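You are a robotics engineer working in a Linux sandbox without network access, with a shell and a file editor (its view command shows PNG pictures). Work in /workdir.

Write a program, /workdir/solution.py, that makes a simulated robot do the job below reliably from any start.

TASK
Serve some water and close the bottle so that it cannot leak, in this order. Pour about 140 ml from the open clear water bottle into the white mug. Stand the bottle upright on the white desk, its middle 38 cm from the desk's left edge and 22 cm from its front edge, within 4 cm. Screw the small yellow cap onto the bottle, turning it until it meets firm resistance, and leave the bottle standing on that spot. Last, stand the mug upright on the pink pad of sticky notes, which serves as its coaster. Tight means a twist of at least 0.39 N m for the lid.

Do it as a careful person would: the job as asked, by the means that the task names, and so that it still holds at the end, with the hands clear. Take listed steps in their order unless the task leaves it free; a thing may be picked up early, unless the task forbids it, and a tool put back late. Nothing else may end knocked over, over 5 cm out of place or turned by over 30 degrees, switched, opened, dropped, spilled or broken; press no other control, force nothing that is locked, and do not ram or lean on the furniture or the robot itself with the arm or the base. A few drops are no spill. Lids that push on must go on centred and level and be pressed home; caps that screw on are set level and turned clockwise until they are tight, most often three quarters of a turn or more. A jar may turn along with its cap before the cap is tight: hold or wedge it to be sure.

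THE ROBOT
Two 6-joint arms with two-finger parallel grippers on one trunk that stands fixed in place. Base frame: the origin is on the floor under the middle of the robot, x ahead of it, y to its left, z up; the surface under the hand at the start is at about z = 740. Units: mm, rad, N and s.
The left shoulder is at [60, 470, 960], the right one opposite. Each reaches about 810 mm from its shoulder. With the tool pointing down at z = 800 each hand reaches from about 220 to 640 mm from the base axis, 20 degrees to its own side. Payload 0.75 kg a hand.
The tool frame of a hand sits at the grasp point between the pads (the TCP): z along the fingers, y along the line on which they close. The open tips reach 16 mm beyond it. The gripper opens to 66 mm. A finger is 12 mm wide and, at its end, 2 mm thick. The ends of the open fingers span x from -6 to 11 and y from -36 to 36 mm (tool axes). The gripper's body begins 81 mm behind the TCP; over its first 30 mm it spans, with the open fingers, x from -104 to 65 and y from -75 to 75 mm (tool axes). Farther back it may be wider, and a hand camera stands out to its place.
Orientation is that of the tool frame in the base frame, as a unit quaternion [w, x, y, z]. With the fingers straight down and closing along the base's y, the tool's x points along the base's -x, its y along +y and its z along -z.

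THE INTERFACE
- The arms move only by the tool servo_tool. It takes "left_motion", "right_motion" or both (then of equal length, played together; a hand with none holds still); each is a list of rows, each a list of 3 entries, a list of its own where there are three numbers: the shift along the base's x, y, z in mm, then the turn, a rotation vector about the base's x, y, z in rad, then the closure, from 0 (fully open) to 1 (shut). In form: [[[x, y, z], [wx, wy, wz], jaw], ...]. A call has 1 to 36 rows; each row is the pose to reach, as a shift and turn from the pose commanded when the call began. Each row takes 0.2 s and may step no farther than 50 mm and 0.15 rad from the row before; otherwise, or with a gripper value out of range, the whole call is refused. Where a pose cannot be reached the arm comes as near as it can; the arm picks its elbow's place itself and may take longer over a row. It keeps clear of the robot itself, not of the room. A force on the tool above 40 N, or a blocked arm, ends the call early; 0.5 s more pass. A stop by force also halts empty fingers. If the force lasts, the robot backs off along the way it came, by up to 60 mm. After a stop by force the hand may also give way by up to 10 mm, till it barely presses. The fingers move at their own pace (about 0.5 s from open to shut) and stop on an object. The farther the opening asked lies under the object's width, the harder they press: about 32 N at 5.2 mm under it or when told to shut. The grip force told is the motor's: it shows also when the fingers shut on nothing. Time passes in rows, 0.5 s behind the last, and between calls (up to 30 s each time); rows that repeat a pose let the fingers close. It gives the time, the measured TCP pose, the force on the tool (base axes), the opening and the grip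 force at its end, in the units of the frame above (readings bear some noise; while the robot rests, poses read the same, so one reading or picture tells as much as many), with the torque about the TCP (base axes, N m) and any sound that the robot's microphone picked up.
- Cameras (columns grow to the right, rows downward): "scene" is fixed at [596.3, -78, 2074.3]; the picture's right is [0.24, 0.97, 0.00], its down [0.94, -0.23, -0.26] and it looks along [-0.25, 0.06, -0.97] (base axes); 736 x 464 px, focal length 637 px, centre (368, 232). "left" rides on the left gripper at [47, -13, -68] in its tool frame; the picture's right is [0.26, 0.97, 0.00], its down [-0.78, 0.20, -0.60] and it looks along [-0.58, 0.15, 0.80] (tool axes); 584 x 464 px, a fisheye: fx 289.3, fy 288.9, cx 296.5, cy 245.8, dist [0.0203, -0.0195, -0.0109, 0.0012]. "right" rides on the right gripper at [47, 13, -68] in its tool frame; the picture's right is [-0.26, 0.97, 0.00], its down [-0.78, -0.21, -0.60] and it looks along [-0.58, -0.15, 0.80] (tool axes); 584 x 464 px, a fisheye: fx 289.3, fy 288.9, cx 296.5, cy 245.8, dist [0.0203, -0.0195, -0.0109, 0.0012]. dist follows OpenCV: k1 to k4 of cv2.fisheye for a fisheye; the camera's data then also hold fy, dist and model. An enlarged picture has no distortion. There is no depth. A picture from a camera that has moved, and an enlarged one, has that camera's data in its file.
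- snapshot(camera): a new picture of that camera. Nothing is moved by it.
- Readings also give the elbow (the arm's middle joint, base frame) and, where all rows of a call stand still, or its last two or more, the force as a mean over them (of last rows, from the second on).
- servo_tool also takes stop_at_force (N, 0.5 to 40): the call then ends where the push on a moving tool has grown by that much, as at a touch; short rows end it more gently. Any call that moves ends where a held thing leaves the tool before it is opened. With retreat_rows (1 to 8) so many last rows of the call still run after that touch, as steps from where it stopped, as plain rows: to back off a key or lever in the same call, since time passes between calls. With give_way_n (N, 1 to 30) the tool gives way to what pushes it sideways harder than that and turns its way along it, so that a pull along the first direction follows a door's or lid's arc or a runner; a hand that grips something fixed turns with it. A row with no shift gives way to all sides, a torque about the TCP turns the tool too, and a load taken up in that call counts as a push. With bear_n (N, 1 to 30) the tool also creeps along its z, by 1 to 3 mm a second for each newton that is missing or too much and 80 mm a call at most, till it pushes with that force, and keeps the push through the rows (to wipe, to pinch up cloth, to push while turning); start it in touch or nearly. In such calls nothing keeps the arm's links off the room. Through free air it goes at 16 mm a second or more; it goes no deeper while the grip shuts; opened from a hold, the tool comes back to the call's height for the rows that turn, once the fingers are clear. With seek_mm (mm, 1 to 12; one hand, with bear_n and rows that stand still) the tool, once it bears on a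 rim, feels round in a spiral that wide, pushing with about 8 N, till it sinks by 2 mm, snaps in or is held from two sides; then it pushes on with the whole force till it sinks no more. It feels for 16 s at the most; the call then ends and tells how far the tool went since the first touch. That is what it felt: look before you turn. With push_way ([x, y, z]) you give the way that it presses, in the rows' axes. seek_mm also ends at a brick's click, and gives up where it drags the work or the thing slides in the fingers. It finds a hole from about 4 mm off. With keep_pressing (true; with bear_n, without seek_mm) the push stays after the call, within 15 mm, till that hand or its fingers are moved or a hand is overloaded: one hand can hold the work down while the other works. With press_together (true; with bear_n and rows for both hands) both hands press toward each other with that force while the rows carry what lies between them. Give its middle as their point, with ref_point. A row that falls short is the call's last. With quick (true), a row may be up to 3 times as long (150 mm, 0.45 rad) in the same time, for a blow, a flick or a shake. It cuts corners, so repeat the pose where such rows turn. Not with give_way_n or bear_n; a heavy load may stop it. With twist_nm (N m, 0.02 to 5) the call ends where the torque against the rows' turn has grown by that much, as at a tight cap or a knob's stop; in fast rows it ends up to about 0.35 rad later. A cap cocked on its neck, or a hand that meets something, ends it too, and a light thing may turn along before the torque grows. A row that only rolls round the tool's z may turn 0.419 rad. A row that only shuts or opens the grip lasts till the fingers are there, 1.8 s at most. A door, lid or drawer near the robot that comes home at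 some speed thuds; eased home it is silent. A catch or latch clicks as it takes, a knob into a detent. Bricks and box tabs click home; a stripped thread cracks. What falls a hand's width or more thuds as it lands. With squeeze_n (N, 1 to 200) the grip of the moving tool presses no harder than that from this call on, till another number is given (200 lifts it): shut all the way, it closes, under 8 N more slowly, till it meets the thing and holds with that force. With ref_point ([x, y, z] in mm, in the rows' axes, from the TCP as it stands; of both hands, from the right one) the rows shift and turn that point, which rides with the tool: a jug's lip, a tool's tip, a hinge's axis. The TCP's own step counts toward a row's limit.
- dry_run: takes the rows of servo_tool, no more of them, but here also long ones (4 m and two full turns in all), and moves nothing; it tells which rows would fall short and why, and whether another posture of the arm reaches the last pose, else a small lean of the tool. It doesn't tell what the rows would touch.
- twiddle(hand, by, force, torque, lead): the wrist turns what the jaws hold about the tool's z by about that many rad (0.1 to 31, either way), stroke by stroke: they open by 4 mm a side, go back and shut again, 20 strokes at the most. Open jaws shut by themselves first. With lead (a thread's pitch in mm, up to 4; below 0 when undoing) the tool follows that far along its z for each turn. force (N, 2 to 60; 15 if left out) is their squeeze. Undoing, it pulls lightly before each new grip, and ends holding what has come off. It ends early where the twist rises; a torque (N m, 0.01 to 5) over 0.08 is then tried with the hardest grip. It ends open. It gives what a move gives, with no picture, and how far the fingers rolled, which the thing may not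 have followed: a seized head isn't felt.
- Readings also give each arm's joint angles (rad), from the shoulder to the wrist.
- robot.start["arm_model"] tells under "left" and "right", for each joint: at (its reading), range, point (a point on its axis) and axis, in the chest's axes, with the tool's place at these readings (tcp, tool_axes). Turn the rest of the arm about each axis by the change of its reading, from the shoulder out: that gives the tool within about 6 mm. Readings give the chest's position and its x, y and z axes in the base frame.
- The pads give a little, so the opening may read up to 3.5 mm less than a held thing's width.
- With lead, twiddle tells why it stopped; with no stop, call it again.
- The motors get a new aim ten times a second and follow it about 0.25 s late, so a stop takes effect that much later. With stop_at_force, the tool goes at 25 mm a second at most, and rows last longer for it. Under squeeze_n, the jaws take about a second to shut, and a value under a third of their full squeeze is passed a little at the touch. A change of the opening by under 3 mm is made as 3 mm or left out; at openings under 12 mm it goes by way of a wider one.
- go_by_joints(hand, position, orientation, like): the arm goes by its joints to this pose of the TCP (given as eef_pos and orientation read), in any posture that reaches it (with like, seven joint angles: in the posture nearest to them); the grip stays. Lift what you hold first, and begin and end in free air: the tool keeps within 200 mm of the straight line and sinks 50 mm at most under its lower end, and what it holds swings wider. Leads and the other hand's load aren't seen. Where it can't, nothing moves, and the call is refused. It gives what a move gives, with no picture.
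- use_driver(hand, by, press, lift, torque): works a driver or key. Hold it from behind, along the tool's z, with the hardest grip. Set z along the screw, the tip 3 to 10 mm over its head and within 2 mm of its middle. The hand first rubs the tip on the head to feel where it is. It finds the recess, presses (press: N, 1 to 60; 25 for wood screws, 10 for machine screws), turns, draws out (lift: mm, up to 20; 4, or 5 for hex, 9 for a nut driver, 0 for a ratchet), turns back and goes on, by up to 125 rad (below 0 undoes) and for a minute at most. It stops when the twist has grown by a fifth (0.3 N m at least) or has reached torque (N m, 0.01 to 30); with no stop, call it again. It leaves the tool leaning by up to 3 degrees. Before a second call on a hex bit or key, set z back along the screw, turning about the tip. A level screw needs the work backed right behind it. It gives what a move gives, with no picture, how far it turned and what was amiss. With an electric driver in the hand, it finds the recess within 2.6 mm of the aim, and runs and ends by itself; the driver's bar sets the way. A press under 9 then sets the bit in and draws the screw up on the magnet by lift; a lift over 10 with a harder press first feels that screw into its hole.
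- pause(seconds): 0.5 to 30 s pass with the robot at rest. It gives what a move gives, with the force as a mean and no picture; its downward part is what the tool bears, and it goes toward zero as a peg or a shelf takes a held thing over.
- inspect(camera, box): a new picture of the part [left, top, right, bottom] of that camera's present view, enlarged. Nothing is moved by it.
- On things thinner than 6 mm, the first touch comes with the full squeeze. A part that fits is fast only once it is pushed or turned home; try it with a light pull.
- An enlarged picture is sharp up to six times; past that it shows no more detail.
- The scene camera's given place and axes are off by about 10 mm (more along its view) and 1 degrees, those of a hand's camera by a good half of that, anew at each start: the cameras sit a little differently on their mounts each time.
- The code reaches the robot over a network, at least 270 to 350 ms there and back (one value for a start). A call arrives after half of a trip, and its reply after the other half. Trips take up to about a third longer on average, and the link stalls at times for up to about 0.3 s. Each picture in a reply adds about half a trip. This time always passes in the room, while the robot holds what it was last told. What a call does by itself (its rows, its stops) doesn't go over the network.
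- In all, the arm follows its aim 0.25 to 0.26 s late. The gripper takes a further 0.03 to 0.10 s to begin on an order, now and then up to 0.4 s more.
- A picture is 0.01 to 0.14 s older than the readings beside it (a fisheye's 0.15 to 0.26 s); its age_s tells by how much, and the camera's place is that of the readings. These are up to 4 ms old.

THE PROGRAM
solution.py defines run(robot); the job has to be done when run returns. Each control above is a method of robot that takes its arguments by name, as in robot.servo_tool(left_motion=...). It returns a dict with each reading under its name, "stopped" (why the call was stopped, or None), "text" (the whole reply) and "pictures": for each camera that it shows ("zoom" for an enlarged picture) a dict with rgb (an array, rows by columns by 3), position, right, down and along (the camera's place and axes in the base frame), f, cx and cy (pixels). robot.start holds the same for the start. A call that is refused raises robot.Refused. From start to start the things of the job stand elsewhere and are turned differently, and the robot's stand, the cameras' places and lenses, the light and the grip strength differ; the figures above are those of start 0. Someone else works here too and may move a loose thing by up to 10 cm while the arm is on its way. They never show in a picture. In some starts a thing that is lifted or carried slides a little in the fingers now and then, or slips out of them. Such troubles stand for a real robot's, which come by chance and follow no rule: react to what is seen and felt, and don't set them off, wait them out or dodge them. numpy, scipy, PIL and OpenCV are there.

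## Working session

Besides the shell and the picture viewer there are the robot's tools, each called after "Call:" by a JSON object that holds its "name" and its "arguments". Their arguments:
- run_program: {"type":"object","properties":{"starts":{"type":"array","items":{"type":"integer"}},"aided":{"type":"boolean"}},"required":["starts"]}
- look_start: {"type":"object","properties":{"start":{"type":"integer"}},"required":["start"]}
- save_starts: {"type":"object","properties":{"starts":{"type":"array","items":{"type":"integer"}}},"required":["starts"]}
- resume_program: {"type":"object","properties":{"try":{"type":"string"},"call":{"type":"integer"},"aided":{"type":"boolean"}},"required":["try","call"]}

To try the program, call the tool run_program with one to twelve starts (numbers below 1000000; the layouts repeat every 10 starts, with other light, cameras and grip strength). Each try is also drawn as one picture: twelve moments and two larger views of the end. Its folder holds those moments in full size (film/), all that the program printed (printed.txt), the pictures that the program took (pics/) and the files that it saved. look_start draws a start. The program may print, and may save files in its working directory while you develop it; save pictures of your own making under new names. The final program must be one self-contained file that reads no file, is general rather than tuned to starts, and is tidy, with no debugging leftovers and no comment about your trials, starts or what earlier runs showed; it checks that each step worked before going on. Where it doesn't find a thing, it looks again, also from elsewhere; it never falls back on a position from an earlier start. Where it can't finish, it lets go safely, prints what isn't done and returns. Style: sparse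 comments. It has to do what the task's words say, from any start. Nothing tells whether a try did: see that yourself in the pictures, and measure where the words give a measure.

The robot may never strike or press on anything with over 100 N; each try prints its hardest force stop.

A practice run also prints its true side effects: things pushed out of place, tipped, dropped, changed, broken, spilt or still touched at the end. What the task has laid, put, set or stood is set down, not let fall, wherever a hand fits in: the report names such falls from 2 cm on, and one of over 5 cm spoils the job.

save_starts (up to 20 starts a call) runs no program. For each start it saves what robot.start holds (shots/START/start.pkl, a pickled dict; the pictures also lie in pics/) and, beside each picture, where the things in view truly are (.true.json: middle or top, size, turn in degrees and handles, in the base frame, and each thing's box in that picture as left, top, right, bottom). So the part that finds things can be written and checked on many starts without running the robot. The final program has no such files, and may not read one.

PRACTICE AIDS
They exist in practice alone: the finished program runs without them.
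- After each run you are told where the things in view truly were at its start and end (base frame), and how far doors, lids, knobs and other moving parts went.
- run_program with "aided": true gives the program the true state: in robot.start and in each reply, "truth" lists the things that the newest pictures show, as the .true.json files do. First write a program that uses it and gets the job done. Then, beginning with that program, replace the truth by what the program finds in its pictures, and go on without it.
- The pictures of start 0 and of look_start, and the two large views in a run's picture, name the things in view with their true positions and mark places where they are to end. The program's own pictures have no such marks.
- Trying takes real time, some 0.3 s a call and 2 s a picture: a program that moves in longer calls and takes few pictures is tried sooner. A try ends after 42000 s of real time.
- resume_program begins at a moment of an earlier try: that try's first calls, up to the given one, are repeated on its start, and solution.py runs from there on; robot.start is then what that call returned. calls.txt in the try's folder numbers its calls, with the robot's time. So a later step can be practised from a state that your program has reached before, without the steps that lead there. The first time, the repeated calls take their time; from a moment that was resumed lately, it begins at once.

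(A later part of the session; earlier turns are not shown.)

```bash
cd /workdir && wc -l src/*.py && cat src/a_geo.py src/b_arm.py
```

```text
  166 src/a_geo.py
  300 src/b_arm.py
   75 src/c_cal.py
  179 src/d_see.py
   29 src/devrec.py
  627 src/e_job.py
   32 src/fake.py
   57 src/offline.py
   11 src/t_dev.py
   23 src/t_survey.py
   26 src/vw.py
 1525 total
import itertools
import math
from contextlib import suppress

import cv2
import numpy as np
from scipy import ndimage
from scipy.spatial import KDTree
from scipy.spatial.transform import Rotation

DEG = math.pi / 180
X, Y, UP = np.eye(3)


class Failed(Exception):
    pass


# ---------------------------------------------------------------- geometry (all of it takes stacks)

def norm(v):
    return np.linalg.norm(v, axis=-1)


def unit(v):
    return np.asarray(v, float) / (norm(v)[..., None] + 1e-12)


def times(k, v):
    return np.asarray(k, float)[..., None] * v


def apply(R, v):
    return np.einsum("...ij,...j->...i", R, v)


def inverse(R):
    return np.swapaxes(R, -1, -2)


def rot(axis, angle=1.0):
    w = times(angle, axis)
    return Rotation.from_rotvec(w.reshape(-1, 3)).as_matrix().reshape(w.shape + (3,))


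def log(R):
    return Rotation.from_matrix(R).as_rotvec()


def heading(angle):
    return times(np.cos(angle), X) + times(np.sin(angle), Y)


def bearing(v):
    return np.arctan2(v[..., 1], v[..., 0])


def wrap(angle):
    return (angle + math.pi) % (2 * math.pi) - math.pi


def flat(v):
    return np.asarray(v, float) * [1, 1, 0]


def circle(n):
    return heading(np.arange(n) * 2 * math.pi / n)


def grid(*axes):
    return np.stack(np.meshgrid(*axes, indexing="ij"), -1).astype(float)


def choices(*axes):
    return grid(*axes).reshape(-1, len(axes)).T


def tool_axes(azimuth, pitch, roll=0.0):
    """Tool pointing along the azimuth and down by the pitch; at roll 0 its camera is underneath."""
    return rot(UP, azimuth) @ rot(Y, np.add(pitch, math.pi / 2)) @ rot(UP, roll)


def between(poses, step, turn):
    """Poses on the straight lines from one given pose to the next."""
    ps, Rs = [poses[0][0][None]], [poses[0][1][None]]
    for (p0, R0), (p1, R1) in zip(poses, poses[1:]):
        w = log(R1 @ R0.T)
        part = np.linspace(0, 1, 1 + max(1, math.ceil(norm(p1 - p0) / step), math.ceil(norm(w) / turn)))[1:]
        ps.append(p0 + times(part, p1 - p0))
        Rs.append(rot(w, part) @ R0)
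    return np.concatenate(ps), np.concatenate(Rs)


class Chain:
    """An arm's kinematics, with the elbow up and the wrist bent one way."""
    UPPER, FOREARM, HAND = np.array([59.5, 0, 300]), 300.0, 199.8
    REACH = norm(UPPER) + FOREARM

    def __init__(self, start, side):
        model, used = start["arm_model"][side], [0, 1, 3, 4, 5, 6]
        self.range, self.offsets = np.array(model["range"])[used].T, np.zeros(6)
        self.shoulder = np.add(model["point"][1], np.round(start["chest position"]))
        self.spin = UP * np.sign(model["axis"][0][2])

    def frames(self, q):
        R1 = rot(self.spin, q[..., 0])
        R3 = R1 @ rot(Y, q[..., 1] + q[..., 2])
        R4 = R3 @ rot(self.spin, q[..., 3])
        R = R4 @ rot(Y, q[..., 4]) @ rot(self.spin, q[..., 5])
        elbow = self.shoulder + R1 @ rot(Y, q[..., 1]) @ self.UPPER
        wrist = elbow + R3[..., 2] * self.FOREARM
        axes = np.stack([R1 @ self.spin, R1 @ Y, R1 @ Y, R3 @ self.spin, R4 @ Y, R @ self.spin], -2)
        points = np.stack(np.broadcast_arrays(self.shoulder, self.shoulder, elbow, wrist, wrist, wrist), -2)
        return wrist + R[..., 2] * self.HAND, R, axes, points

    def fk(self, q):
        return self.frames(q)[:2]

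    def ik(self, p, R):
        """The posture for a pose, and its ease: how far it is from the limits, on a scale like mm."""
        w = p - R[..., 2] * self.HAND - self.shoulder
        out, up, far, upper = norm(w[..., :2]), w[..., 2], norm(w), norm(self.UPPER)
        lean = np.arctan2(out, up) - np.arccos(np.clip((upper ** 2 + far ** 2 - self.FOREARM ** 2) / (2 * upper * far), -1, 1))
        pitch = np.arctan2(out - upper * np.sin(lean), up - upper * np.cos(lean))
        q2, s = lean - math.atan2(self.UPPER[0], self.UPPER[2]), self.spin[2]
        W = inverse(rot(UP, bearing(w)) @ rot(Y, pitch)) @ R
        q = np.stack(np.broadcast_arrays(
            s * bearing(w), q2, pitch - q2, s * np.arctan2(W[..., 1, 2], W[..., 0, 2]),
            np.arccos(np.clip(W[..., 2, 2], -1, 1)), s * np.arctan2(W[..., 2, 1], -W[..., 2, 0])), -1)
        low, high = self.range + self.offsets
        limits = np.minimum(q - low, high - q).min(-1)
        return q, np.minimum(self.REACH - 6 - far, 2 * np.minimum(limits / DEG - 3, q[..., 4] / DEG - 11))


class View:
    """A picture with the place and axes (right, down, along) of its camera."""

    def __init__(self, picture):
        self.rgb = picture["rgb"]
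        self.p = np.array(picture["position"], float)
        self.R = Rotation.from_matrix(np.column_stack([picture[k] for k in ("right", "down", "along")])).as_matrix()
        self.f = np.array([picture["f"], picture.get("fy", picture["f"])])
        self.dist = np.r_[picture["dist"][::-1], 1] if picture.get("model") == "fisheye" else None
        self.c = np.array([picture["cx"], picture["cy"]]) - (0.5 if self.dist is None else 0)
        self.hidden = np.zeros(self.rgb.shape[:2], bool)

    def pixels(self, points):
        d = (np.asarray(points, float) - self.p) @ self.R
        if self.dist is None:
            return self.c + self.f * d[..., :2] / np.maximum(d[..., 2:], 1e-3)
        r = norm(d[..., :2])[..., None] + 1e-9
        angle = np.minimum(np.arctan2(r, d[..., 2:]), 1.35)
        return self.c + self.f * angle * np.polyval(self.dist, angle ** 2) * d[..., :2] / r

    def own_rays(self, pixels):
        m = (np.asarray(pixels, float) - self.c) / self.f
        r = angle = norm(m)[..., None] + 1e-12
        for _ in range(8):
            angle = r / np.polyval(self.dist, angle ** 2)
        return np.concatenate([np.sin(angle) * m / r, np.cos(angle)], -1)

    def sample(self, image, points):
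        """The image at a table of points; NaN where they can't be seen."""
        uv = self.pixels(points).astype(np.float32)
        image = np.where(self.hidden, np.nan, image).astype(np.float32)
        return cv2.remap(image, uv[..., 0], uv[..., 1], cv2.INTER_LINEAR, borderValue=math.nan)


# ---------------------------------------------------------------- room and arms

AMPLE = 35.0  # mm of clearance beyond which more is no better


class Room:
    """What the arms keep clear of: a height map of the clutter, and the job's things as upright cylinders."""
    CELL = 10.0
    CELLS = grid(np.arange(0, 800, CELL), np.arange(-700, 600, CELL), np.arange(5, 360, CELL))
    TALLEST = 215
    # Top and radius of each cylinder, from the thing's place: that of its ring, its rim or its middle.
    SHAPES = {"bottle": [(-50, 32), (-25, 24), (20, 17)], "mug": [(2, 40)], "cap": [(7, 17)], "pad": [(0, 50)]}

    def __init__(self):
        self.desk, self.places, self.handle, self.lost = 740.0, {}, None, set()
        self.fill(np.full(self.CELLS.shape[:2], self.TALLEST))

    def fill(self, heights):
        self.field = (ndimage.distance_transform_edt(self.CELLS[..., 2] > heights[..., None]) - 0.5) * self.CELL

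    def cylinders(self, ignore):
        for name, place in self.places.items():
            for up, radius in self.SHAPES[name] if name not in ignore else ():
                yield place + UP * up, radius + 100 * (name in self.lost)
        if "mug" in self.places and "handle" not in ignore:
            top = self.places["mug"] - UP * 5
            yield from [(top, 78)] if self.handle is None else [(top + heading(self.handle) * r, 11) for r in (50, 67)]

    def distance(self, points, ignore=()):
        index = (points - self.CELLS[0, 0, 0] - UP * self.desk) / self.CELL
        gap = ndimage.map_coordinates(self.field, np.moveaxis(index, -1, 0), order=1, mode="nearest")
        gap += np.maximum(index[..., 2] - self.field.shape[2], 0) * self.CELL
        for top, radius in self.cylinders(ignore):
            out, up = norm(points[..., :2] - top[:2]) - radius, points[..., 2] - top[2]
            gap = np.minimum(gap, np.hypot(np.maximum(out, 0), np.maximum(up, 0)) + np.minimum(np.maximum(out, up), 0))
        return gap


class Grasp:
    """How a thing is held: the tool's pose in the frame of the thing, whose turn in the room is called W."""
    HULLS = {"bottle": [(-170, 33), (-135, 33), (-100, 32), (-68, 31), (-32, 21), (0, 17)],
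             "mug": [(-25, 46), (-65, 44)], "cap": [(0, 17)]}

    # The TCP's places for two looks on the way: how far back and how high for the first, how high for the second.
    LOOKS = {"bottle": (100, 72, 37), "mug": (0, 130, 55), "cap": (0, 160, 62)}

    def __init__(self, name, offset, R, opening):
        self.name, self.offset, self.R, self.opening, self.handle = name, np.array(offset, float), R, opening, None

    def tool(self, place, W):
        p = place + apply(W, self.offset)
        return p, np.broadcast_to(W @ self.R, p.shape + (3,))

    def approach(self, place, W):
        """Five poses: those of the two looks, and on down to the grasp."""
        back, far, near = np.subtract(self.LOOKS[self.name], [0, self.offset[2], self.offset[2]])
        shifts, W = np.vstack([(-back, 0, far), times(np.linspace(near, 0, 4), UP)]), W[..., None, :, :]
        return self.tool(place[..., None, :] + apply(W, shifts), W)

    def thing(self, p, R):
        return p - apply(R @ self.R.T, self.offset), R @ self.R.T

    def balls(self):
        hull = np.array([(0, 0, up, radius) for up, radius in self.HULLS[self.name]], float)
        if self.handle is not None:
            hull = np.vstack([hull] + [np.r_[heading(self.handle) * 58 - UP * down, 20] for down in (25, 55)])
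        return np.c_[(hull[:, :3] - self.offset) @ self.R, hull[:, 3]]


class Arm:
    """One arm. Its poses and postures are true ones: the readings corrected by the calibration."""
    # Balls (x, y, z, radius) round a finger and the hand in tool axes, and along the forearm.
    FINGER = np.array([(3, 2, 10, 6), (3, 6, -5, 9), (3, 10, -20, 13), (18, 14, -50, 16), (-18, 14, -50, 16)])
    BODY = np.array([(x, y, -88, 20) for x in (-10, 10) for y in (-62, -31, 0, 31, 62)] + [
        (50, 13, -84, 17), (50, -13, -84, 17), (-92, 0, -118, 35), (-50, 0, -128, 22),
        (-10, 0, -125, 38), (0, 0, -165, 38), (0, 0, -200, 42)])
    FOREARM = np.array([(0.17, 42), (0.33, 42), (0.5, 32), (0.67, 32), (0.83, 32), (1, 45)])
    # How far each joint sags per N m, and the half width of its friction band.
    SAG = np.array([0, -0.195, -0.09, -0.6, -0.65, 0]) * DEG
    BAND = np.array([0.2, 0.7, 0.4, 0.17, 0.27, 0.27]) * DEG
    BAND_PER_NM = np.array([0, 0.06, 0.03, 0.2, 0.1, 0]) * DEG
    OPEN = 66.0

    def __init__(self, robot, readings, room, side):
        self.robot, self.readings, self.room, self.side = robot, readings, room, side
        self.chain, self.other = Chain(robot.start, side), None
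        self.error = np.zeros(12)  # joint offsets, then the camera's turn and shift on its mount
        self.jaw, self.load, self.grasp = 0.0, 0.0, None
        self.aim, self.goal, self.way = self.told(), self.joints(), np.zeros(6)
        self.lens, self.fingers = None, None

    def call(self, control, **arguments):
        reply = getattr(self.robot, control)(**arguments)
        self.readings.update(reply)
        return reply

    def read(self, name):
        return self.readings[f"{self.side}_{name}"]

    def told(self):
        w, x, y, z = self.read("orientation")
        return np.array(self.read("eef_pos"), float), Rotation.from_quat([x, y, z, w]).as_matrix()

    def joints(self):
        return self.chain.ik(*self.told())[0] + self.error[:6]

    def pose(self):
        return self.chain.fk(self.joints())

    # -- camera

    def camera_pose(self, view, error):
        p, R = self.chain.fk(view.q + error[:6])
        return p + R @ (view.mount[0] + error[9:]), R @ rot(error[6:9]) @ view.mount[1]

    def look(self, box=None):
        if box is None:
            view = View(self.robot.snapshot(camera=self.side)["pictures"][self.side])
        else:
            view = View(self.robot.inspect(camera=self.side, box=[int(v) for v in box])["pictures"]["zoom"])
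        p, R = self.told()
        view.arm, view.q, view.mount = self, self.chain.ik(p, R)[0], (R.T @ (view.p - p), R.T @ view.R)
        view.p, view.R = self.camera_pose(view, self.error)
        if box is None and self.fingers is not None:
            view.hidden = self.fingers
        return view

    def zoom(self, point, radius):
        """An enlarged picture of a ball round the point."""
        (p0, R0), (p, R) = self.chain.fk(self.lens.q + self.error[:6]), self.pose()
        point = p0 + R0 @ R.T @ (point - p)
        half = np.clip(self.lens.f[0] * radius / norm(point - self.lens.p), 40, 160)
        centre = np.clip(self.lens.pixels(point), half, np.subtract(self.lens.rgb.shape[1::-1], half))
        return self.look(np.r_[centre - half, centre + half])

    def vantage(self, target, distance, R):
        """Where the TCP has to be for the camera to see the target between the fingers."""
        return target - apply(R, self.lens.mount[0] + times(distance, self.lens.mount[1][:, 2]))

    # -- planning

    def balls(self, q, grasp=None, opening=None):
        grasp = grasp or self.grasp
        finger = self.FINGER + [0, (opening or self.read("grip_width")) / 2, 0, 0]
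        hand = np.vstack([grasp.balls() if grasp else np.zeros((0, 4)), finger, finger * [1, -1, 1, 1], self.BODY])
        p, R, _, points = self.chain.frames(q)
        forearm = points[..., 3:4, :] + self.FOREARM[:, :1] * (points[..., 2:3, :] - points[..., 3:4, :])
        centres = np.concatenate([p[..., None, :] + hand[:, :3] @ inverse(R), forearm], -2)
        return centres, np.r_[hand[:, 3], self.FOREARM[:, 1]]

    def clearance(self, q, ignore=(), grasp=None, opening=None, other=None):
        """The gap to the room and to the other arm, which may be given as the balls that it will sweep."""
        centres, radii = self.balls(q, grasp, opening)
        carried = [g.name for g in (grasp, self.grasp, self.other.grasp) if g]
        gap = self.room.distance(centres, [*ignore, *carried] + ["handle"] * ("mug" in carried))
        body = -len(self.BODY) - len(self.FOREARM)
        gap[..., body:] = np.minimum(gap[..., body:], centres[..., body:, 2] - self.room.desk)
        if "other arm" not in ignore:
            theirs, sizes = other or self.other.balls(self.other.joints())
            for size in np.unique(sizes):
                gap = np.minimum(gap, KDTree(theirs[..., sizes == size, :].reshape(-1, 3)).query(centres)[0] - size)
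        return (gap - radii).min(-1)

    def margins(self, p, R, **room):
        """The least ease or clearance along each of a stack of paths."""
        q, ease = self.chain.ik(p, R)
        margin = np.minimum(ease.min(-1), AMPLE)
        margin[np.abs(np.diff(q, axis=-2)).max((-1, -2), initial=0) > 2.5] = -AMPLE
        good = margin > 0
        if good.any():
            margin[good] = np.minimum(margin[good], self.clearance(q[good], **room).min(-1))
        return margin

    # -- moving

    def friction(self, q):
        """Middle and half width of the band within which each joint's aim may lie without moving it."""
        p, R, axes, points = self.chain.frames(q)
        shoulder, elbow, wrist = (points[..., i, :] for i in (1, 2, 3))
        torque = np.zeros(q.shape)
        for place, kg, joints in (((shoulder + elbow) / 2, 0.8, 2), ((elbow + wrist) / 2, 0.75, 3),
                                  (wrist + R[..., 2] * 70, 0.85, 6), (p, self.load, 6)):
            moment = np.cross(place[..., None, :] - points, -0.0098 * kg * UP)
            torque += (axes * moment).sum(-1) * (np.arange(6) < joints)
        return self.SAG * torque, self.BAND + self.BAND_PER_NM * np.abs(torque)

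    def send(self, aims, **options):
        """Plays poses, given as they would be read. Returns why it was stopped, or None."""
        ps, Rs = between([self.aim] + list(aims), 45, 0.14)
        for first in range(1, len(ps), 36):
            p, R = ps[first:first + 36], Rs[first:first + 36]
            rows = [[d.tolist(), w.tolist(), self.jaw] for d, w in zip(p - self.aim[0], log(R @ self.aim[1].T))]
            stopped = self.call("servo_tool", **{f"{self.side}_motion": rows}, **options)["stopped"]
            self.aim = self.told() if stopped else (p[-1], R[-1])
            if stopped:
                return stopped

    def anchor(self):
        """Rows count from the pose last commanded; going to a pose by the joints makes that one known."""
        q = self.joints() - self.error[:6]
        p, R = self.chain.fk(q + self.friction(q)[0])
        self.call("go_by_joints", hand=self.side, position=p.tolist(), like=np.insert(q, 2, 0).tolist(),
                  orientation=np.roll(Rotation.from_matrix(R).as_quat(), 1).tolist())
        self.aim = p, R

    def drive(self, path, onward=False, **options):
        """Goes along postures, with each moving joint's aim leading by its friction.

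        It starts from where the arm is or, going onward, from where the last drive was to end."""
        q = np.vstack([self.goal if onward else self.joints(), path]) - self.error[:6]
        way = np.tile(self.way * onward, (len(q), 1))
        for i, step in enumerate(np.diff(q, axis=0)):
            way[i + 1] = np.where(np.abs(step) > 0.01 * DEG, np.sign(step), way[i])
        way[0] = 0.7 * way[1]
        middle, half = self.friction(q)
        aims = q + middle + way * half
        aims = aims[1:] if onward else np.where(np.ptp(q, axis=0) < 0.06 * DEG, self.chain.ik(*self.aim)[0], aims)
        stopped = self.send(zip(*self.chain.fk(aims)), **options)
        self.goal, self.way = self.joints() if stopped else path[-1], way[-1]
        return stopped

    def follow(self, poses, step=20.0, turn=0.1, onward=False, **options):
        """Goes straight through the poses; a stop is a failure unless one was asked for."""
        q, ease = self.chain.ik(*between([self.chain.fk(self.goal) if onward else self.pose(), *poses], step, turn))
        if ease[1:].min() < -6 or np.abs(np.diff(q, axis=0)).max() > 1.5:
            raise Failed(f"the {self.side} hand can't reach {np.round(self.chain.fk(q[-1])[0])}")
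        stopped = self.drive(q[1:], onward, **options)
        if stopped and not options:
            raise Failed(stopped)
        return stopped

    def shift(self, by, step=20.0):
        p, R = self.pose()
        self.follow([(p + by, R)], step)

    def travel(self, p, R, **room):
        """Goes by the joints to a pose, raising the arm on the way as far as that is needed."""
        start, (goal, ease) = self.joints(), self.chain.ik(p, R)
        best = (math.inf, None)
        for a, b, order in itertools.product((0, 0.15, 0.35, 0.7), (0, 0.15, 0.35, 0.7), range(3)):
            first, last = start - np.eye(6)[1] * a, goal - np.eye(6)[1] * b
            via = [first, np.r_[first[:3], last[3:]], np.r_[last[:3], first[3:]]][order]
            corners = [start, first, via, last, goal]
            path = np.vstack([np.linspace(u, v, 1 + math.ceil((np.abs(v - u) / [.06, .06, .07, .12, .12, .13]).max()))[1:]
                              for u, v in zip(corners, corners[1:])] + [goal])
            gap = self.clearance(np.vstack([start, path]), **room)
            cost = len(path) + (np.maximum(AMPLE + 10 - gap, 0) ** 2).sum() / 20
            if gap.min() > min(8, gap[0] - 2, gap[-1] - 2) and cost < best[0]:
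                best = cost, path
            if gap.min() > AMPLE + 10:
                break
        if ease < -3 or best[1] is None:
            raise Failed(f"the {self.side} hand finds no clear way to {np.round(p)}")
        stopped = self.drive(best[1])
        if stopped:
            raise Failed(stopped)

    def trim(self, point, within=0.5, tries=4):
        """Brings the TCP sideways onto a point close by with the wrist alone, which has the least friction."""
        aim, extra = self.chain.ik(*self.aim)[0], np.zeros(3)
        for _ in range(tries):
            q = self.joints()
            tip, R, axes, points = self.chain.frames(q)
            miss = R[:, :2].T @ (point - tip)
            if norm(miss) < within:
                break
            change = np.linalg.solve(R[:, :2].T @ np.cross(axes[3:5], tip - points[3:5]).T, miss)
            change = np.r_[change, -change[0] * math.cos(q[4])]
            way = np.where(np.abs(change) > 0.06 * DEG, np.sign(change), 0)
            middle, half = self.friction(q)
            extra = np.where(extra * way > 0, extra, 0)
            aim[3:] = (q - self.error[:6] + middle)[3:] + change + way * half[3:] * 0.9 + extra
            self.send([self.chain.fk(aim)] * 2)
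            extra += ((q - self.joints())[3:] + change) * 0.7

    def relax(self):
        """Stops pressing on whatever the hand touches."""
        q = self.joints() - self.error[:6]
        self.send([self.chain.fk(q + self.friction(q)[0])] * 2)

    def withdraw(self):
        """Opens the fingers a little and lifts them straight up, clear of the job's things."""
        self.relax()
        self.open(min(self.read("grip_width") + 18, self.OPEN))
        p, R = self.pose()
        above = p + times(np.arange(10, self.room.desk + 260 - p[2], 10), UP)
        above = above[np.logical_and.accumulate(self.chain.ik(above, R)[1] > -4)]
        if len(above):
            self.follow([(above[-1], R)], step=15)

    def open(self, width=OPEN):
        self.jaw, self.load, self.grasp = 1 - width / self.OPEN, 0.0, None
        self.send([self.aim] * 3)

    def shut(self, newtons):
        self.jaw = 1.0
        self.send([self.aim] * 6, squeeze_n=newtons)
        return self.read("grip_width")
```

```bash
cd /workdir && cat src/c_cal.py && cat src/dev.sh src/mk.sh src/devrec.py src/t_dev.py
```

```text
# ---------------------------------------------------------------- calibration

# Places (mm) and azimuth, pitch and roll (degrees) from which the hands survey the desk, and where they wait.
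SURVEY = {
    "right": [(300, -200, 1130, 10, 50, -10), (290, 20, 1110, 40, 50, -30), (390, -10, 1080, 30, 70, -40),
              (470, -220, 1070, 70, 90, 0), (440, -170, 1120, 80, 50, 10), (290, -120, 1060, 80, 50, 10),
              (330, -160, 1080, 90, 50, 100), (480, -50, 1080, 10, 50, 100), (290, -30, 1080, -30, 90, 0)],
    "left": [(430, 70, 1110, -20, 70, -80), (310, 80, 1070, -10, 50, 10), (280, 230, 1100, -40, 50, -40),
             (290, 80, 1130, -100, 50, -70), (330, 30, 1050, -70, 90, 0), (440, 0, 1100, -10, 50, 100),
             (430, 210, 1070, -80, 50, 60), (300, 150, 1070, -60, 50, 50), (470, 230, 1100, -70, 50, -30)],
}
PARK = {"right": (330, -430, 1130, 10, 90, 0), "left": (290, 340, 1130, -30, 90, 0)}
ERROR_SPREAD = np.r_[np.array([1, 0.7, 0.8, 2.5, 2.5, 2.5, 0.6, 0.6, 0.6]) * DEG, 6, 6, 6]


def station(spec):
    return np.array(spec[:3], float), tool_axes(*np.array(spec[3:]) * DEG)


def features(view):
    grey = cv2.cvtColor(view.rgb, cv2.COLOR_RGB2GRAY)
    keys, codes = cv2.SIFT_create(1500, contrastThreshold=0.02).detectAndCompute(grey, np.uint8(~view.hidden))
    return view.own_rays(np.array([k.pt for k in keys]) - 0.25), np.sqrt(codes / codes.sum(1, keepdims=True))


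def matches(a, b):
    likeness = a[1] @ b[1].T
    best, top = likeness.argmax(1), np.partition(likeness, -2, axis=1)[:, -2:]
    sure = (1 - top[:, 1] < 0.56 * (1 - top[:, 0])) & (likeness.argmax(0)[best] == np.arange(len(best)))
    pairs = np.hstack([a[0][sure], b[0][best[sure]]])
    return pairs[norm(pairs[:, :3] - pairs[:, 3:]) > 0.015]


def finger_mask(views):
    """The part of a camera's picture that its own fingers and rim hide: it is dark wherever the camera looks."""
    greys = np.array([cv2.blur(v.rgb.max(2), (5, 5)) / np.percentile(v.rgb, 85) for v in views])
    dark = ndimage.binary_opening(np.sort(greys, axis=0)[-2] < 0.3, iterations=2)
    parts = ndimage.label(dark)[0]
    border = np.r_[parts[-3], parts[:, 2], parts[:, -3]]
    return ndimage.binary_dilation(np.isin(parts, border[border > 0]), iterations=5)


def calibrate(arms, views):
    """Fits joint offsets and camera mounts so that the rays to features shared by two views meet."""
    found = [features(v) for v in views]
    pairs = [(i, j, matches(found[i], found[j])) for i, j in itertools.combinations(range(len(views)), 2)
             if norm(views[i].p - views[j].p) > 30]
    data = np.vstack([np.c_[np.tile([i, j], (len(m), 1)), m] for i, j, m in pairs if len(m) >= 10] + [np.zeros((0, 8))])
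    if len(data) < 200:
        raise Failed("the cameras see too little to be calibrated")
    first, second = data[:, :2].T.astype(int)

    def misses(x):
        errors = dict(zip(arms, x.reshape(2, 12) * ERROR_SPREAD))
        p, R = map(np.array, zip(*[v.arm.camera_pose(v, errors[v.arm]) for v in views]))
        a, b = apply(R[first], data[:, 2:5]), apply(R[second], data[:, 5:])
        base = unit(p[first] - p[second])
        ta, tb = np.cross(base, a), np.cross(base, b)
        return (ta * b).sum(1) / np.hypot(norm(ta), norm(tb))

    x = np.zeros(24)
    for scale in np.r_[np.geomspace(0.06, 0.002, 14), [0.002] * 5]:
        miss = misses(x)
        J = np.column_stack([(misses(x + d) - miss) / 1e-3 for d in np.eye(24) * 1e-3])
        weight = 1 / (2 * scale * (1 + (miss / scale) ** 2)) ** 2
        x -= np.linalg.solve(J.T @ (J * weight[:, None]) + np.eye(24), J.T @ (weight * miss) + x)
    for arm, error in zip(arms, x.reshape(2, 12) * ERROR_SPREAD):
        arm.error, arm.chain.offsets = error, error[:6]
    for view in views:
        view.p, view.R = view.arm.camera_pose(view, view.arm.error)
    dbg("calibration", np.mean(np.abs(misses(x)) < 0.004), len(data))
    if np.mean(np.abs(misses(x)) < 0.004) < 0.3:
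        raise Failed("the views don't agree")
/workdir/src/mk.sh "a_geo.py b_arm.py c_cal.py d_see.py e_job.py devrec.py t_dev.py" $1 $2; sh /workdir/src/lib.sh
#!/bin/bash
# usage: mk.sh "files" [run ncalls]
cd /workdir/src; cat $1 > ../solution.py
if [ -n "$2" ]; then sed -i "s/^REPLAY = None/REPLAY = ('$2', $3)/" ../solution.py; fi

import pickle, time
np.set_printoptions(precision=2, suppress=True, linewidth=170)
REPLAY = None
class Rec:
    def __init__(self, robot):
        self._r = robot; self.start = robot.start; self.Refused = robot.Refused; _REC[:] = [self]; self.rec = []; self.notes = []; self.old = []
        if REPLAY:
            d = pickle.load(open(f'/workdir/runs/{REPLAY[0]}/rec.pkl', 'rb')); self.start = d['start']; self.old = d['rec'][:REPLAY[1]]
    def __getattr__(self, name):
        f = getattr(self._r, name)
        def g(**kw):
            i = len(self.rec)
            if i < len(self.old):
                assert self.old[i][0] == name, (i, name, self.old[i][0])
                self.rec.append(self.old[i]); return self.old[i][2]
            r = f(**kw); self.rec.append((name, kw, r)); return r
        return g
    def save(self, **extra):
        pickle.dump(dict(start=self.start, rec=self.rec, notes=self.notes, **extra), open('rec.pkl', 'wb'))
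def dump(v):
    return dict(rgb=v.rgb, p=v.p, R=v.R, f=v.f, c=v.c, dist=v.dist, side=v.arm.side if hasattr(v, 'arm') else 'scene', q=getattr(v, 'q', None), hidden=v.hidden, mount=getattr(v, 'mount', None))
import builtins
_REC = []
def print(*a, **k):
    if _REC and len(_REC[0].rec) < len(_REC[0].old): return
    builtins.print(*a, **k)
def dbg(*a, **k):
    print(f"[{len(_REC[0].rec)}]" if _REC else "", *a, **k)

_run, _look, _views = run, Arm.look, []
def _looking(self, box=None):
    v = _look(self, box); _views.append((len(_REC[0].rec), v)); return v
Arm.look = _looking
def run(robot):
    robot = Rec(robot)
    try:
        _run(robot)
    finally:
        robot.save(views=[(n, dump(v)) for n, v in _views], err={v.arm.side: v.arm.error for _, v in _views})
```

```bash
cd /workdir && sed -n 1,330p src/e_job.py
```

```text
# ---------------------------------------------------------------- the job

WANTED = 140.0  # ml
FROM_FRONT, FROM_LEFT = 220.0, 380.0
TIGHT = 0.47  # N m: the 0.39 asked for and the wrist's own friction
SEATED = 14.6  # from the ring's middle to that of a cap that is set on, and to the lip
TILTS = np.arange(0, 106, 15)
TRIES = 5
# The squeeze, the least and the most opening that mean a hold, and the weight in kg.
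PICKS = {"bottle": (19, 44, 63, 0.3), "mug": (32, 0.6, 13, 0.42), "cap": (15, 27, 35, 0.0)}


def best(options, what):
    """Picks from (margin, penalty, choice) options; the narrower a margin, the more each mm of it counts."""
    good = [o for o in options if o[0] > 3]
    if not good:
        raise Failed(f"there is no room {what}")
    return max(good, key=lambda o: 15 * math.log(o[0]) - o[1])[2]


def turned(azimuth):
    return rot(UP, azimuth)


def side_grasp(height, pitch):
    return Grasp("bottle", UP * (height - RING.height), tool_axes(0, pitch * DEG), Arm.OPEN)


def cap_grasp(lean):
    R = tool_axes(0, (90 - lean) * DEG)
    return Grasp("cap", -R[:, 2] * (12.3 + lean / 14), R, 52)


def pouring(grasp, rim, azimuth, tilt):
    """The tool's pose with the bottle tipped to its left and the lip coming down over the mug."""
    W = turned(azimuth) @ rot(X, -np.asarray(tilt) * DEG)
    back = 8 + 130 * np.maximum(1 - np.asarray(tilt) / 60, 0) ** 1.5
    high = 28 + 215 * np.maximum(1 - np.asarray(tilt) / 90, 0) ** 1.2
    lip = rim - times(back, heading(azimuth + math.pi / 2)) + times(high, UP)
    return grasp.tool(lip - apply(W, [0, 11, SEATED]), W)


class Job:
    def __init__(self, robot):
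        self.room, readings = Room(), dict(robot.start)
        self.left, self.right = self.arms = [Arm(robot, readings, self.room, side) for side in ("left", "right")]
        self.left.other, self.right.other = self.right, self.left
        self.outlines = {"bottle": RING, "mug": RIM, "cap": CAP}
        self.places, self.goal, self.surveys = self.room.places, None, 0
        self.poured, self.tipping = 0.0, None

    # -- looking

    def park(self, arm):
        if norm(arm.pose()[0] - PARK[arm.side][:3]) > 20:
            arm.travel(*station(PARK[arm.side]))

    def survey(self):
        """Looks round with both hands, from other places each time, and finds the things and the bottle's spot."""
        shift, views = heading(2.5 * self.surveys) * 25 * bool(self.surveys), []
        self.surveys += 1
        for arm in self.arms:
            self.park(arm)
            arm.anchor()
        for arm in self.arms[::-1]:
            own = []
            for p, R in map(station, SURVEY[arm.side]):
                with suppress(Failed):
                    arm.travel(p + shift, R)
                own.append(arm.look())
            self.park(arm)
            arm.lens, arm.fingers = own[0], finger_mask(own)
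            for view in own:
                view.hidden = arm.fingers
            views += own
        calibrate(self.arms, views)
        middle, span, found = np.array([440, 20, self.room.desk]), (260, 330), {}
        for name, shape in self.outlines.items():
            found[name], score = shape.search(views, middle + UP * shape.height, span, 9)
            dbg(name, found[name], round(score, 2))
            if score < shape.clear:
                raise Failed(f"the {name} wasn't found")
        desk = np.mean([place[2] - self.outlines[name].height for name, place in found.items()]) - 1.5
        found["pad"] = find_pad(views, flat(middle) + UP * (desk + 10), span)
        if found["pad"] is None:
            raise Failed("the pad wasn't found")
        corner, along_left, along_front = desk_corner(views, desk)
        self.room.desk, self.goal = desk, corner + FROM_FRONT * along_left + FROM_LEFT * along_front
        self.room.fill(clutter(views, corner, along_left, along_front, found.values()))
        self.places.update(found)
        self.see_handle(views)
        dbg("pad", found["pad"], "goal", self.goal)

    def see_handle(self, views):
        scores = handle_scores(views, self.places["mug"])
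        self.room.handle = scores.argmax() * 5 * DEG if scores.max() > 0.2 else None
        dbg("handle", scores.max(), scores.argmax() * 5)

    def find(self, arm, name):
        """Looks for a thing that may not be where it was, from one place after another."""
        self.room.lost.add(name)
        views, old = [], self.places[name]
        for p, R in sorted(map(station, SURVEY[arm.side]), key=lambda pose: norm(pose[0] + pose[1][:, 2] * 150 - old)):
            with suppress(Failed):
                arm.travel(p, R)
                views.append(arm.look())
            if len(views) < 3:
                continue
            span = 45 + 30 * len(views)
            if name == "pad":
                place = find_pad(views, old, span + 60)
            else:
                shape = self.outlines[name]
                place, score = shape.search(views, flat(old) + UP * (self.room.desk + shape.height + 4), span, 9)
                dbg("find", name, place, score)
                place = place if score > shape.clear else None
            if place is not None:
                self.places[name] = place
                self.room.lost.discard(name)
                if name == "mug":
                    self.see_handle(views)
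                return
        raise Failed(f"the {name} wasn't found again")

    def still_there(self, arm, name):
        """Takes a close look at a thing, and looks for it if it has gone."""
        shape, old = self.outlines[name], self.places[name]
        view = arm.zoom(old, 1.5 * shape.radius + 18)
        sight = unit(old - view.p)
        grazing = sight[2] > -0.5
        place, score = shape.locate([view], old, (18, 14, 5) if grazing else (16, 16, 0), turned(bearing(sight)))
        dbg("look", arm.side, name, place, place - old, round(score, 2), grazing)
        if grazing:
            across = unit(np.cross(sight, UP))
            place = old + across * (across @ (place - old))
        if score < shape.clear or norm(place - old) > 14:
            self.find(arm, name)
            return False
        self.places[name] = place
        if name == "mug" and self.room.handle is None:
            self.see_handle([view])
        return True

    # -- taking, carrying and setting down

    def radial(self, arm, place):
        return bearing(place - arm.chain.shoulder)

    def azimuth(self, arm, grasp):
        return bearing(grasp.thing(*arm.pose())[1][:, 0])

    def reach(self, arm, grasp, place, azimuths, ignore=()):
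        """The margins for coming down to a thing at each of the azimuths."""
        return arm.margins(*grasp.approach(place, turned(azimuths)), ignore=[grasp.name, *ignore], opening=grasp.opening)

    def take(self, arm, name, plan):
        """Comes down on a thing, looking at it on the way, and grips it. The plan lists grasps and azimuths."""
        newtons, least, most, _ = PICKS[name]
        for _ in range(6):
            if name in self.room.lost:
                self.find(arm, name)
            grasp, azimuth = best(plan(), f"to take the {name}")
            arm.jaw = 1 - grasp.opening / Arm.OPEN

            def stage(i):
                p, R = grasp.approach(self.places[name], turned(azimuth))
                return p[i], R[i]

            arm.travel(*stage(0))
            if not self.still_there(arm, name):
                continue
            arm.follow([stage(1)])
            if not self.still_there(arm, name):
                continue
            for i, step in ((2, 15), (4, 12)):
                arm.follow([stage(i)], step=step)
                arm.trim(stage(i)[0], within=1.2, tries=3)
            width = arm.shut(newtons)
            dbg("took", name, width, arm.pose()[0] - stage(4)[0], np.degrees(azimuth), grasp.R[2, 2])
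            if least < width < most:
                grasp.offset[2] += arm.pose()[0][2] - stage(4)[0][2]
                return grasp
            arm.open(grasp.opening)
            arm.follow([stage(1)])
        raise Failed(f"the {name} couldn't be gripped")

    def lift(self, arm, name, plan):
        if not arm.grasp:
            arm.grasp, arm.load = self.take(arm, name, plan), PICKS[name][3]
            if name == "mug" and self.room.handle is not None:
                arm.grasp.handle = self.room.handle - self.azimuth(arm, arm.grasp)
            arm.shift(UP * 25, step=10)
        self.check_hold(arm)

    def check_hold(self, arm):
        if arm.read("grip_width") < PICKS[arm.grasp.name][1]:
            raise Failed(f"the {arm.grasp.name} has slipped out")

    def carry(self, arm, ends, azimuths, margins, penalties):
        """Takes a held thing upright to the best of several ends, at their height if it can. Gives the end's index."""
        grasp, now = arm.grasp, self.azimuth(arm, arm.grasp)
        start, floor = grasp.thing(*arm.pose())[0], self.room.desk + self.outlines[grasp.name].height
        part, options = np.r_[np.linspace(0, 1, 12), 1], []
        for rise, extra in itertools.product((45, 125, 240), (0, -2 * math.pi, 2 * math.pi)):
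            places = start + part[:, None] * (ends - start)[..., None, :]
            places[..., :-1, 2] = np.maximum(places[..., :-1, 2], floor + rise)
            swing = wrap(azimuths - now) + extra
            p, R = grasp.tool(places, turned(now + swing[:, None] * part))
            options += zip(np.minimum(arm.margins(p, R, ignore=["pad"]), margins),
                           penalties + np.abs(floor + rise - ends[..., 2]) / 12 + np.abs(swing), zip(range(len(p)), p, R))
        i, p, R = best(options, f"to carry the {grasp.name}")
        arm.follow(list(zip(p, R)), step=16, turn=0.08)
        self.check_hold(arm)
        return i

    def set_down(self, arm, place, azimuth):
        """Lowers a held thing till it stands, and lets go."""
        grasp = arm.grasp
        p, R = grasp.tool(place, turned(azimuth))
        for i, rise in enumerate(np.arange(arm.pose()[0][2] - p[2] - 9, -25, -9)):
            before = arm.pose()[0][2]
            arm.follow([(p + UP * rise, R)], step=4, onward=i > 0)
            dbg("lowered", round(rise), arm.pose()[0] - p, np.degrees(log(arm.pose()[1] @ R.T)), arm.read("contact_force"))
            if i and before - arm.pose()[0][2] < 4.5:
                break
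        else:
            raise Failed(f"the {grasp.name} found nothing to stand on")
        arm.load = 0.0
        arm.relax()
        self.places[grasp.name] = flat(grasp.thing(*arm.pose())[0]) + UP * place[2]
        if grasp.name == "mug":
            self.room.handle = None if grasp.handle is None else grasp.handle + azimuth
        self.let_go(arm, grasp)

    def put_down(self, arm, place, spread):
        """Sets a held thing down on a place or, for want of room, at some distance from it."""
        azimuths = np.arange(-180, 180, 5) * DEG
        for end in [place, *(place + circle(8) * spread)]:
            margins = self.reach(arm, arm.grasp, end, azimuths)
            if margins.max() > 3:
                break
        self.set_down(arm, end, azimuths[self.carry(arm, end + UP * 50, azimuths, margins, 0)])

    def let_go(self, arm, grasp):
        arm.open(grasp.opening)
        p, R = arm.pose()
        if grasp.name == "bottle":
            p = p - flat(R[:, 2]) * 45 + UP * 45
            arm.follow([(p, R), (p + UP * 110, R)], step=15)
        else:
            arm.follow([(p + UP * (70 if grasp.name == "mug" else 22), R)], step=12)

    # -- the mug

    def plan_mug(self, target):
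        """A grasp on the rim, away from the handle, with which the mug can also be set down on the target."""
        arm, rim, options = self.left, self.places["mug"], []
        azimuths = np.arange(-180, 180, 10) * DEG
        for pitch, side in itertools.product((90, 75, 60), (1, -1)):
            grasp = Grasp("mug", (0, 37.4 * side, -25), tool_axes(0, pitch * DEG), 40)
            there = self.reach(arm, grasp, target, azimuths, ["handle", "pad", "other arm"]).max()
            here = self.reach(arm, grasp, rim, azimuths, ["other arm"] + ["handle"] * (self.room.handle is None))
            options += [(min(m, there), (90 - pitch) / 4 + abs(wrap(a - self.radial(arm, rim))), (grasp, a))
                        for m, a in zip(here, azimuths)]
        return options

    def lift_mug(self, target):
        self.park(self.right)
        self.lift(self.left, "mug", lambda: self.plan_mug(target))

    def bring_mug(self, target, short=0, handle=None):
        """Carries the mug over a place, or so far short of it that the hand's camera sees the place."""
        arm, azimuths = self.left, np.arange(-180, 180, 10) * DEG
        ends = target + UP * 40 - short * apply(turned(azimuths), unit(flat(arm.grasp.offset)))
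        there = self.reach(arm, arm.grasp, target, azimuths, ["pad"])
        off = np.abs(wrap(azimuths + arm.grasp.handle - handle)) if handle and arm.grasp.handle else 0 * azimuths
        return azimuths[self.carry(arm, ends, azimuths, there, 15 * off)]

    def see_pad(self):
        """Whether the pad lies where it did; its place is brought up to date."""
        old = self.places["pad"]
        place = find_pad([self.left.look()], old, 150)
        dbg("pad", place, old)
        if place is None or norm(place - old) > 15:
            self.find(self.right, "pad")
            self.park(self.right)
        else:
            self.places["pad"] = (place + old) / 2
        return norm(self.places["pad"] - old) < 15

    def serve(self):
        arm, rise = self.left, UP * (RIM.height + 1.5)
        self.lift_mug(self.places["pad"] + rise)
        for _ in range(3):
            azimuth = self.bring_mug(self.places["pad"] + rise, 97)
            if self.see_pad():
                break
        arm.follow([arm.grasp.tool(self.places["pad"] + rise + UP * 40, turned(azimuth))], step=12)
        self.set_down(arm, self.places["pad"] + rise, azimuth)
        self.still_there(arm, "mug")
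        bare = find_pad([arm.look()], self.places["pad"], 180)
        if bare is not None:
            self.places["pad"] = bare
        if norm(flat(self.places["mug"] - self.places["pad"])) > 20:
            raise Failed("the mug isn't on the pad")

    # -- pouring

    def spot(self):
        """Where the ring is to be: over the goal, or a little nearer if the cap would be hard to reach there."""
        way = flat(self.right.chain.shoulder - self.goal)
        return self.goal + unit(way) * np.clip(norm(way) - 535, 0, 20) + UP * (RING.height + 1.5)

    def off_spot(self):
        return "bottle" in self.room.lost or norm(flat(self.places["bottle"] - self.goal)) > 32

    def pour_options(self, grasp):
        """Points to pour onto and azimuths, with the margin and the penalty of each pair."""
        side, extra = choices(np.arange(-75, -5, 3) * DEG, (0, 10, 20))
        rims, azimuths = self.places["mug"] + times(extra, UP), self.radial(self.right, self.places["mug"]) + side
        p, R = pouring(grasp, rims[:, None], azimuths[:, None], TILTS)
        margins = self.right.margins(p, R, grasp=grasp, opening=58, ignore=["mug", "other arm"])
        return rims, azimuths, margins, 0.8 * extra + 3 * np.abs(side + 0.7)

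    def plan_bottle(self, ahead=True):
        """A grasp from the side with which the bottle can also be poured from and stood on its spot."""
        arm, options, sides = self.right, [], np.arange(-70, -5, 5) * DEG
        for pitch in (20, 15, 27):
```

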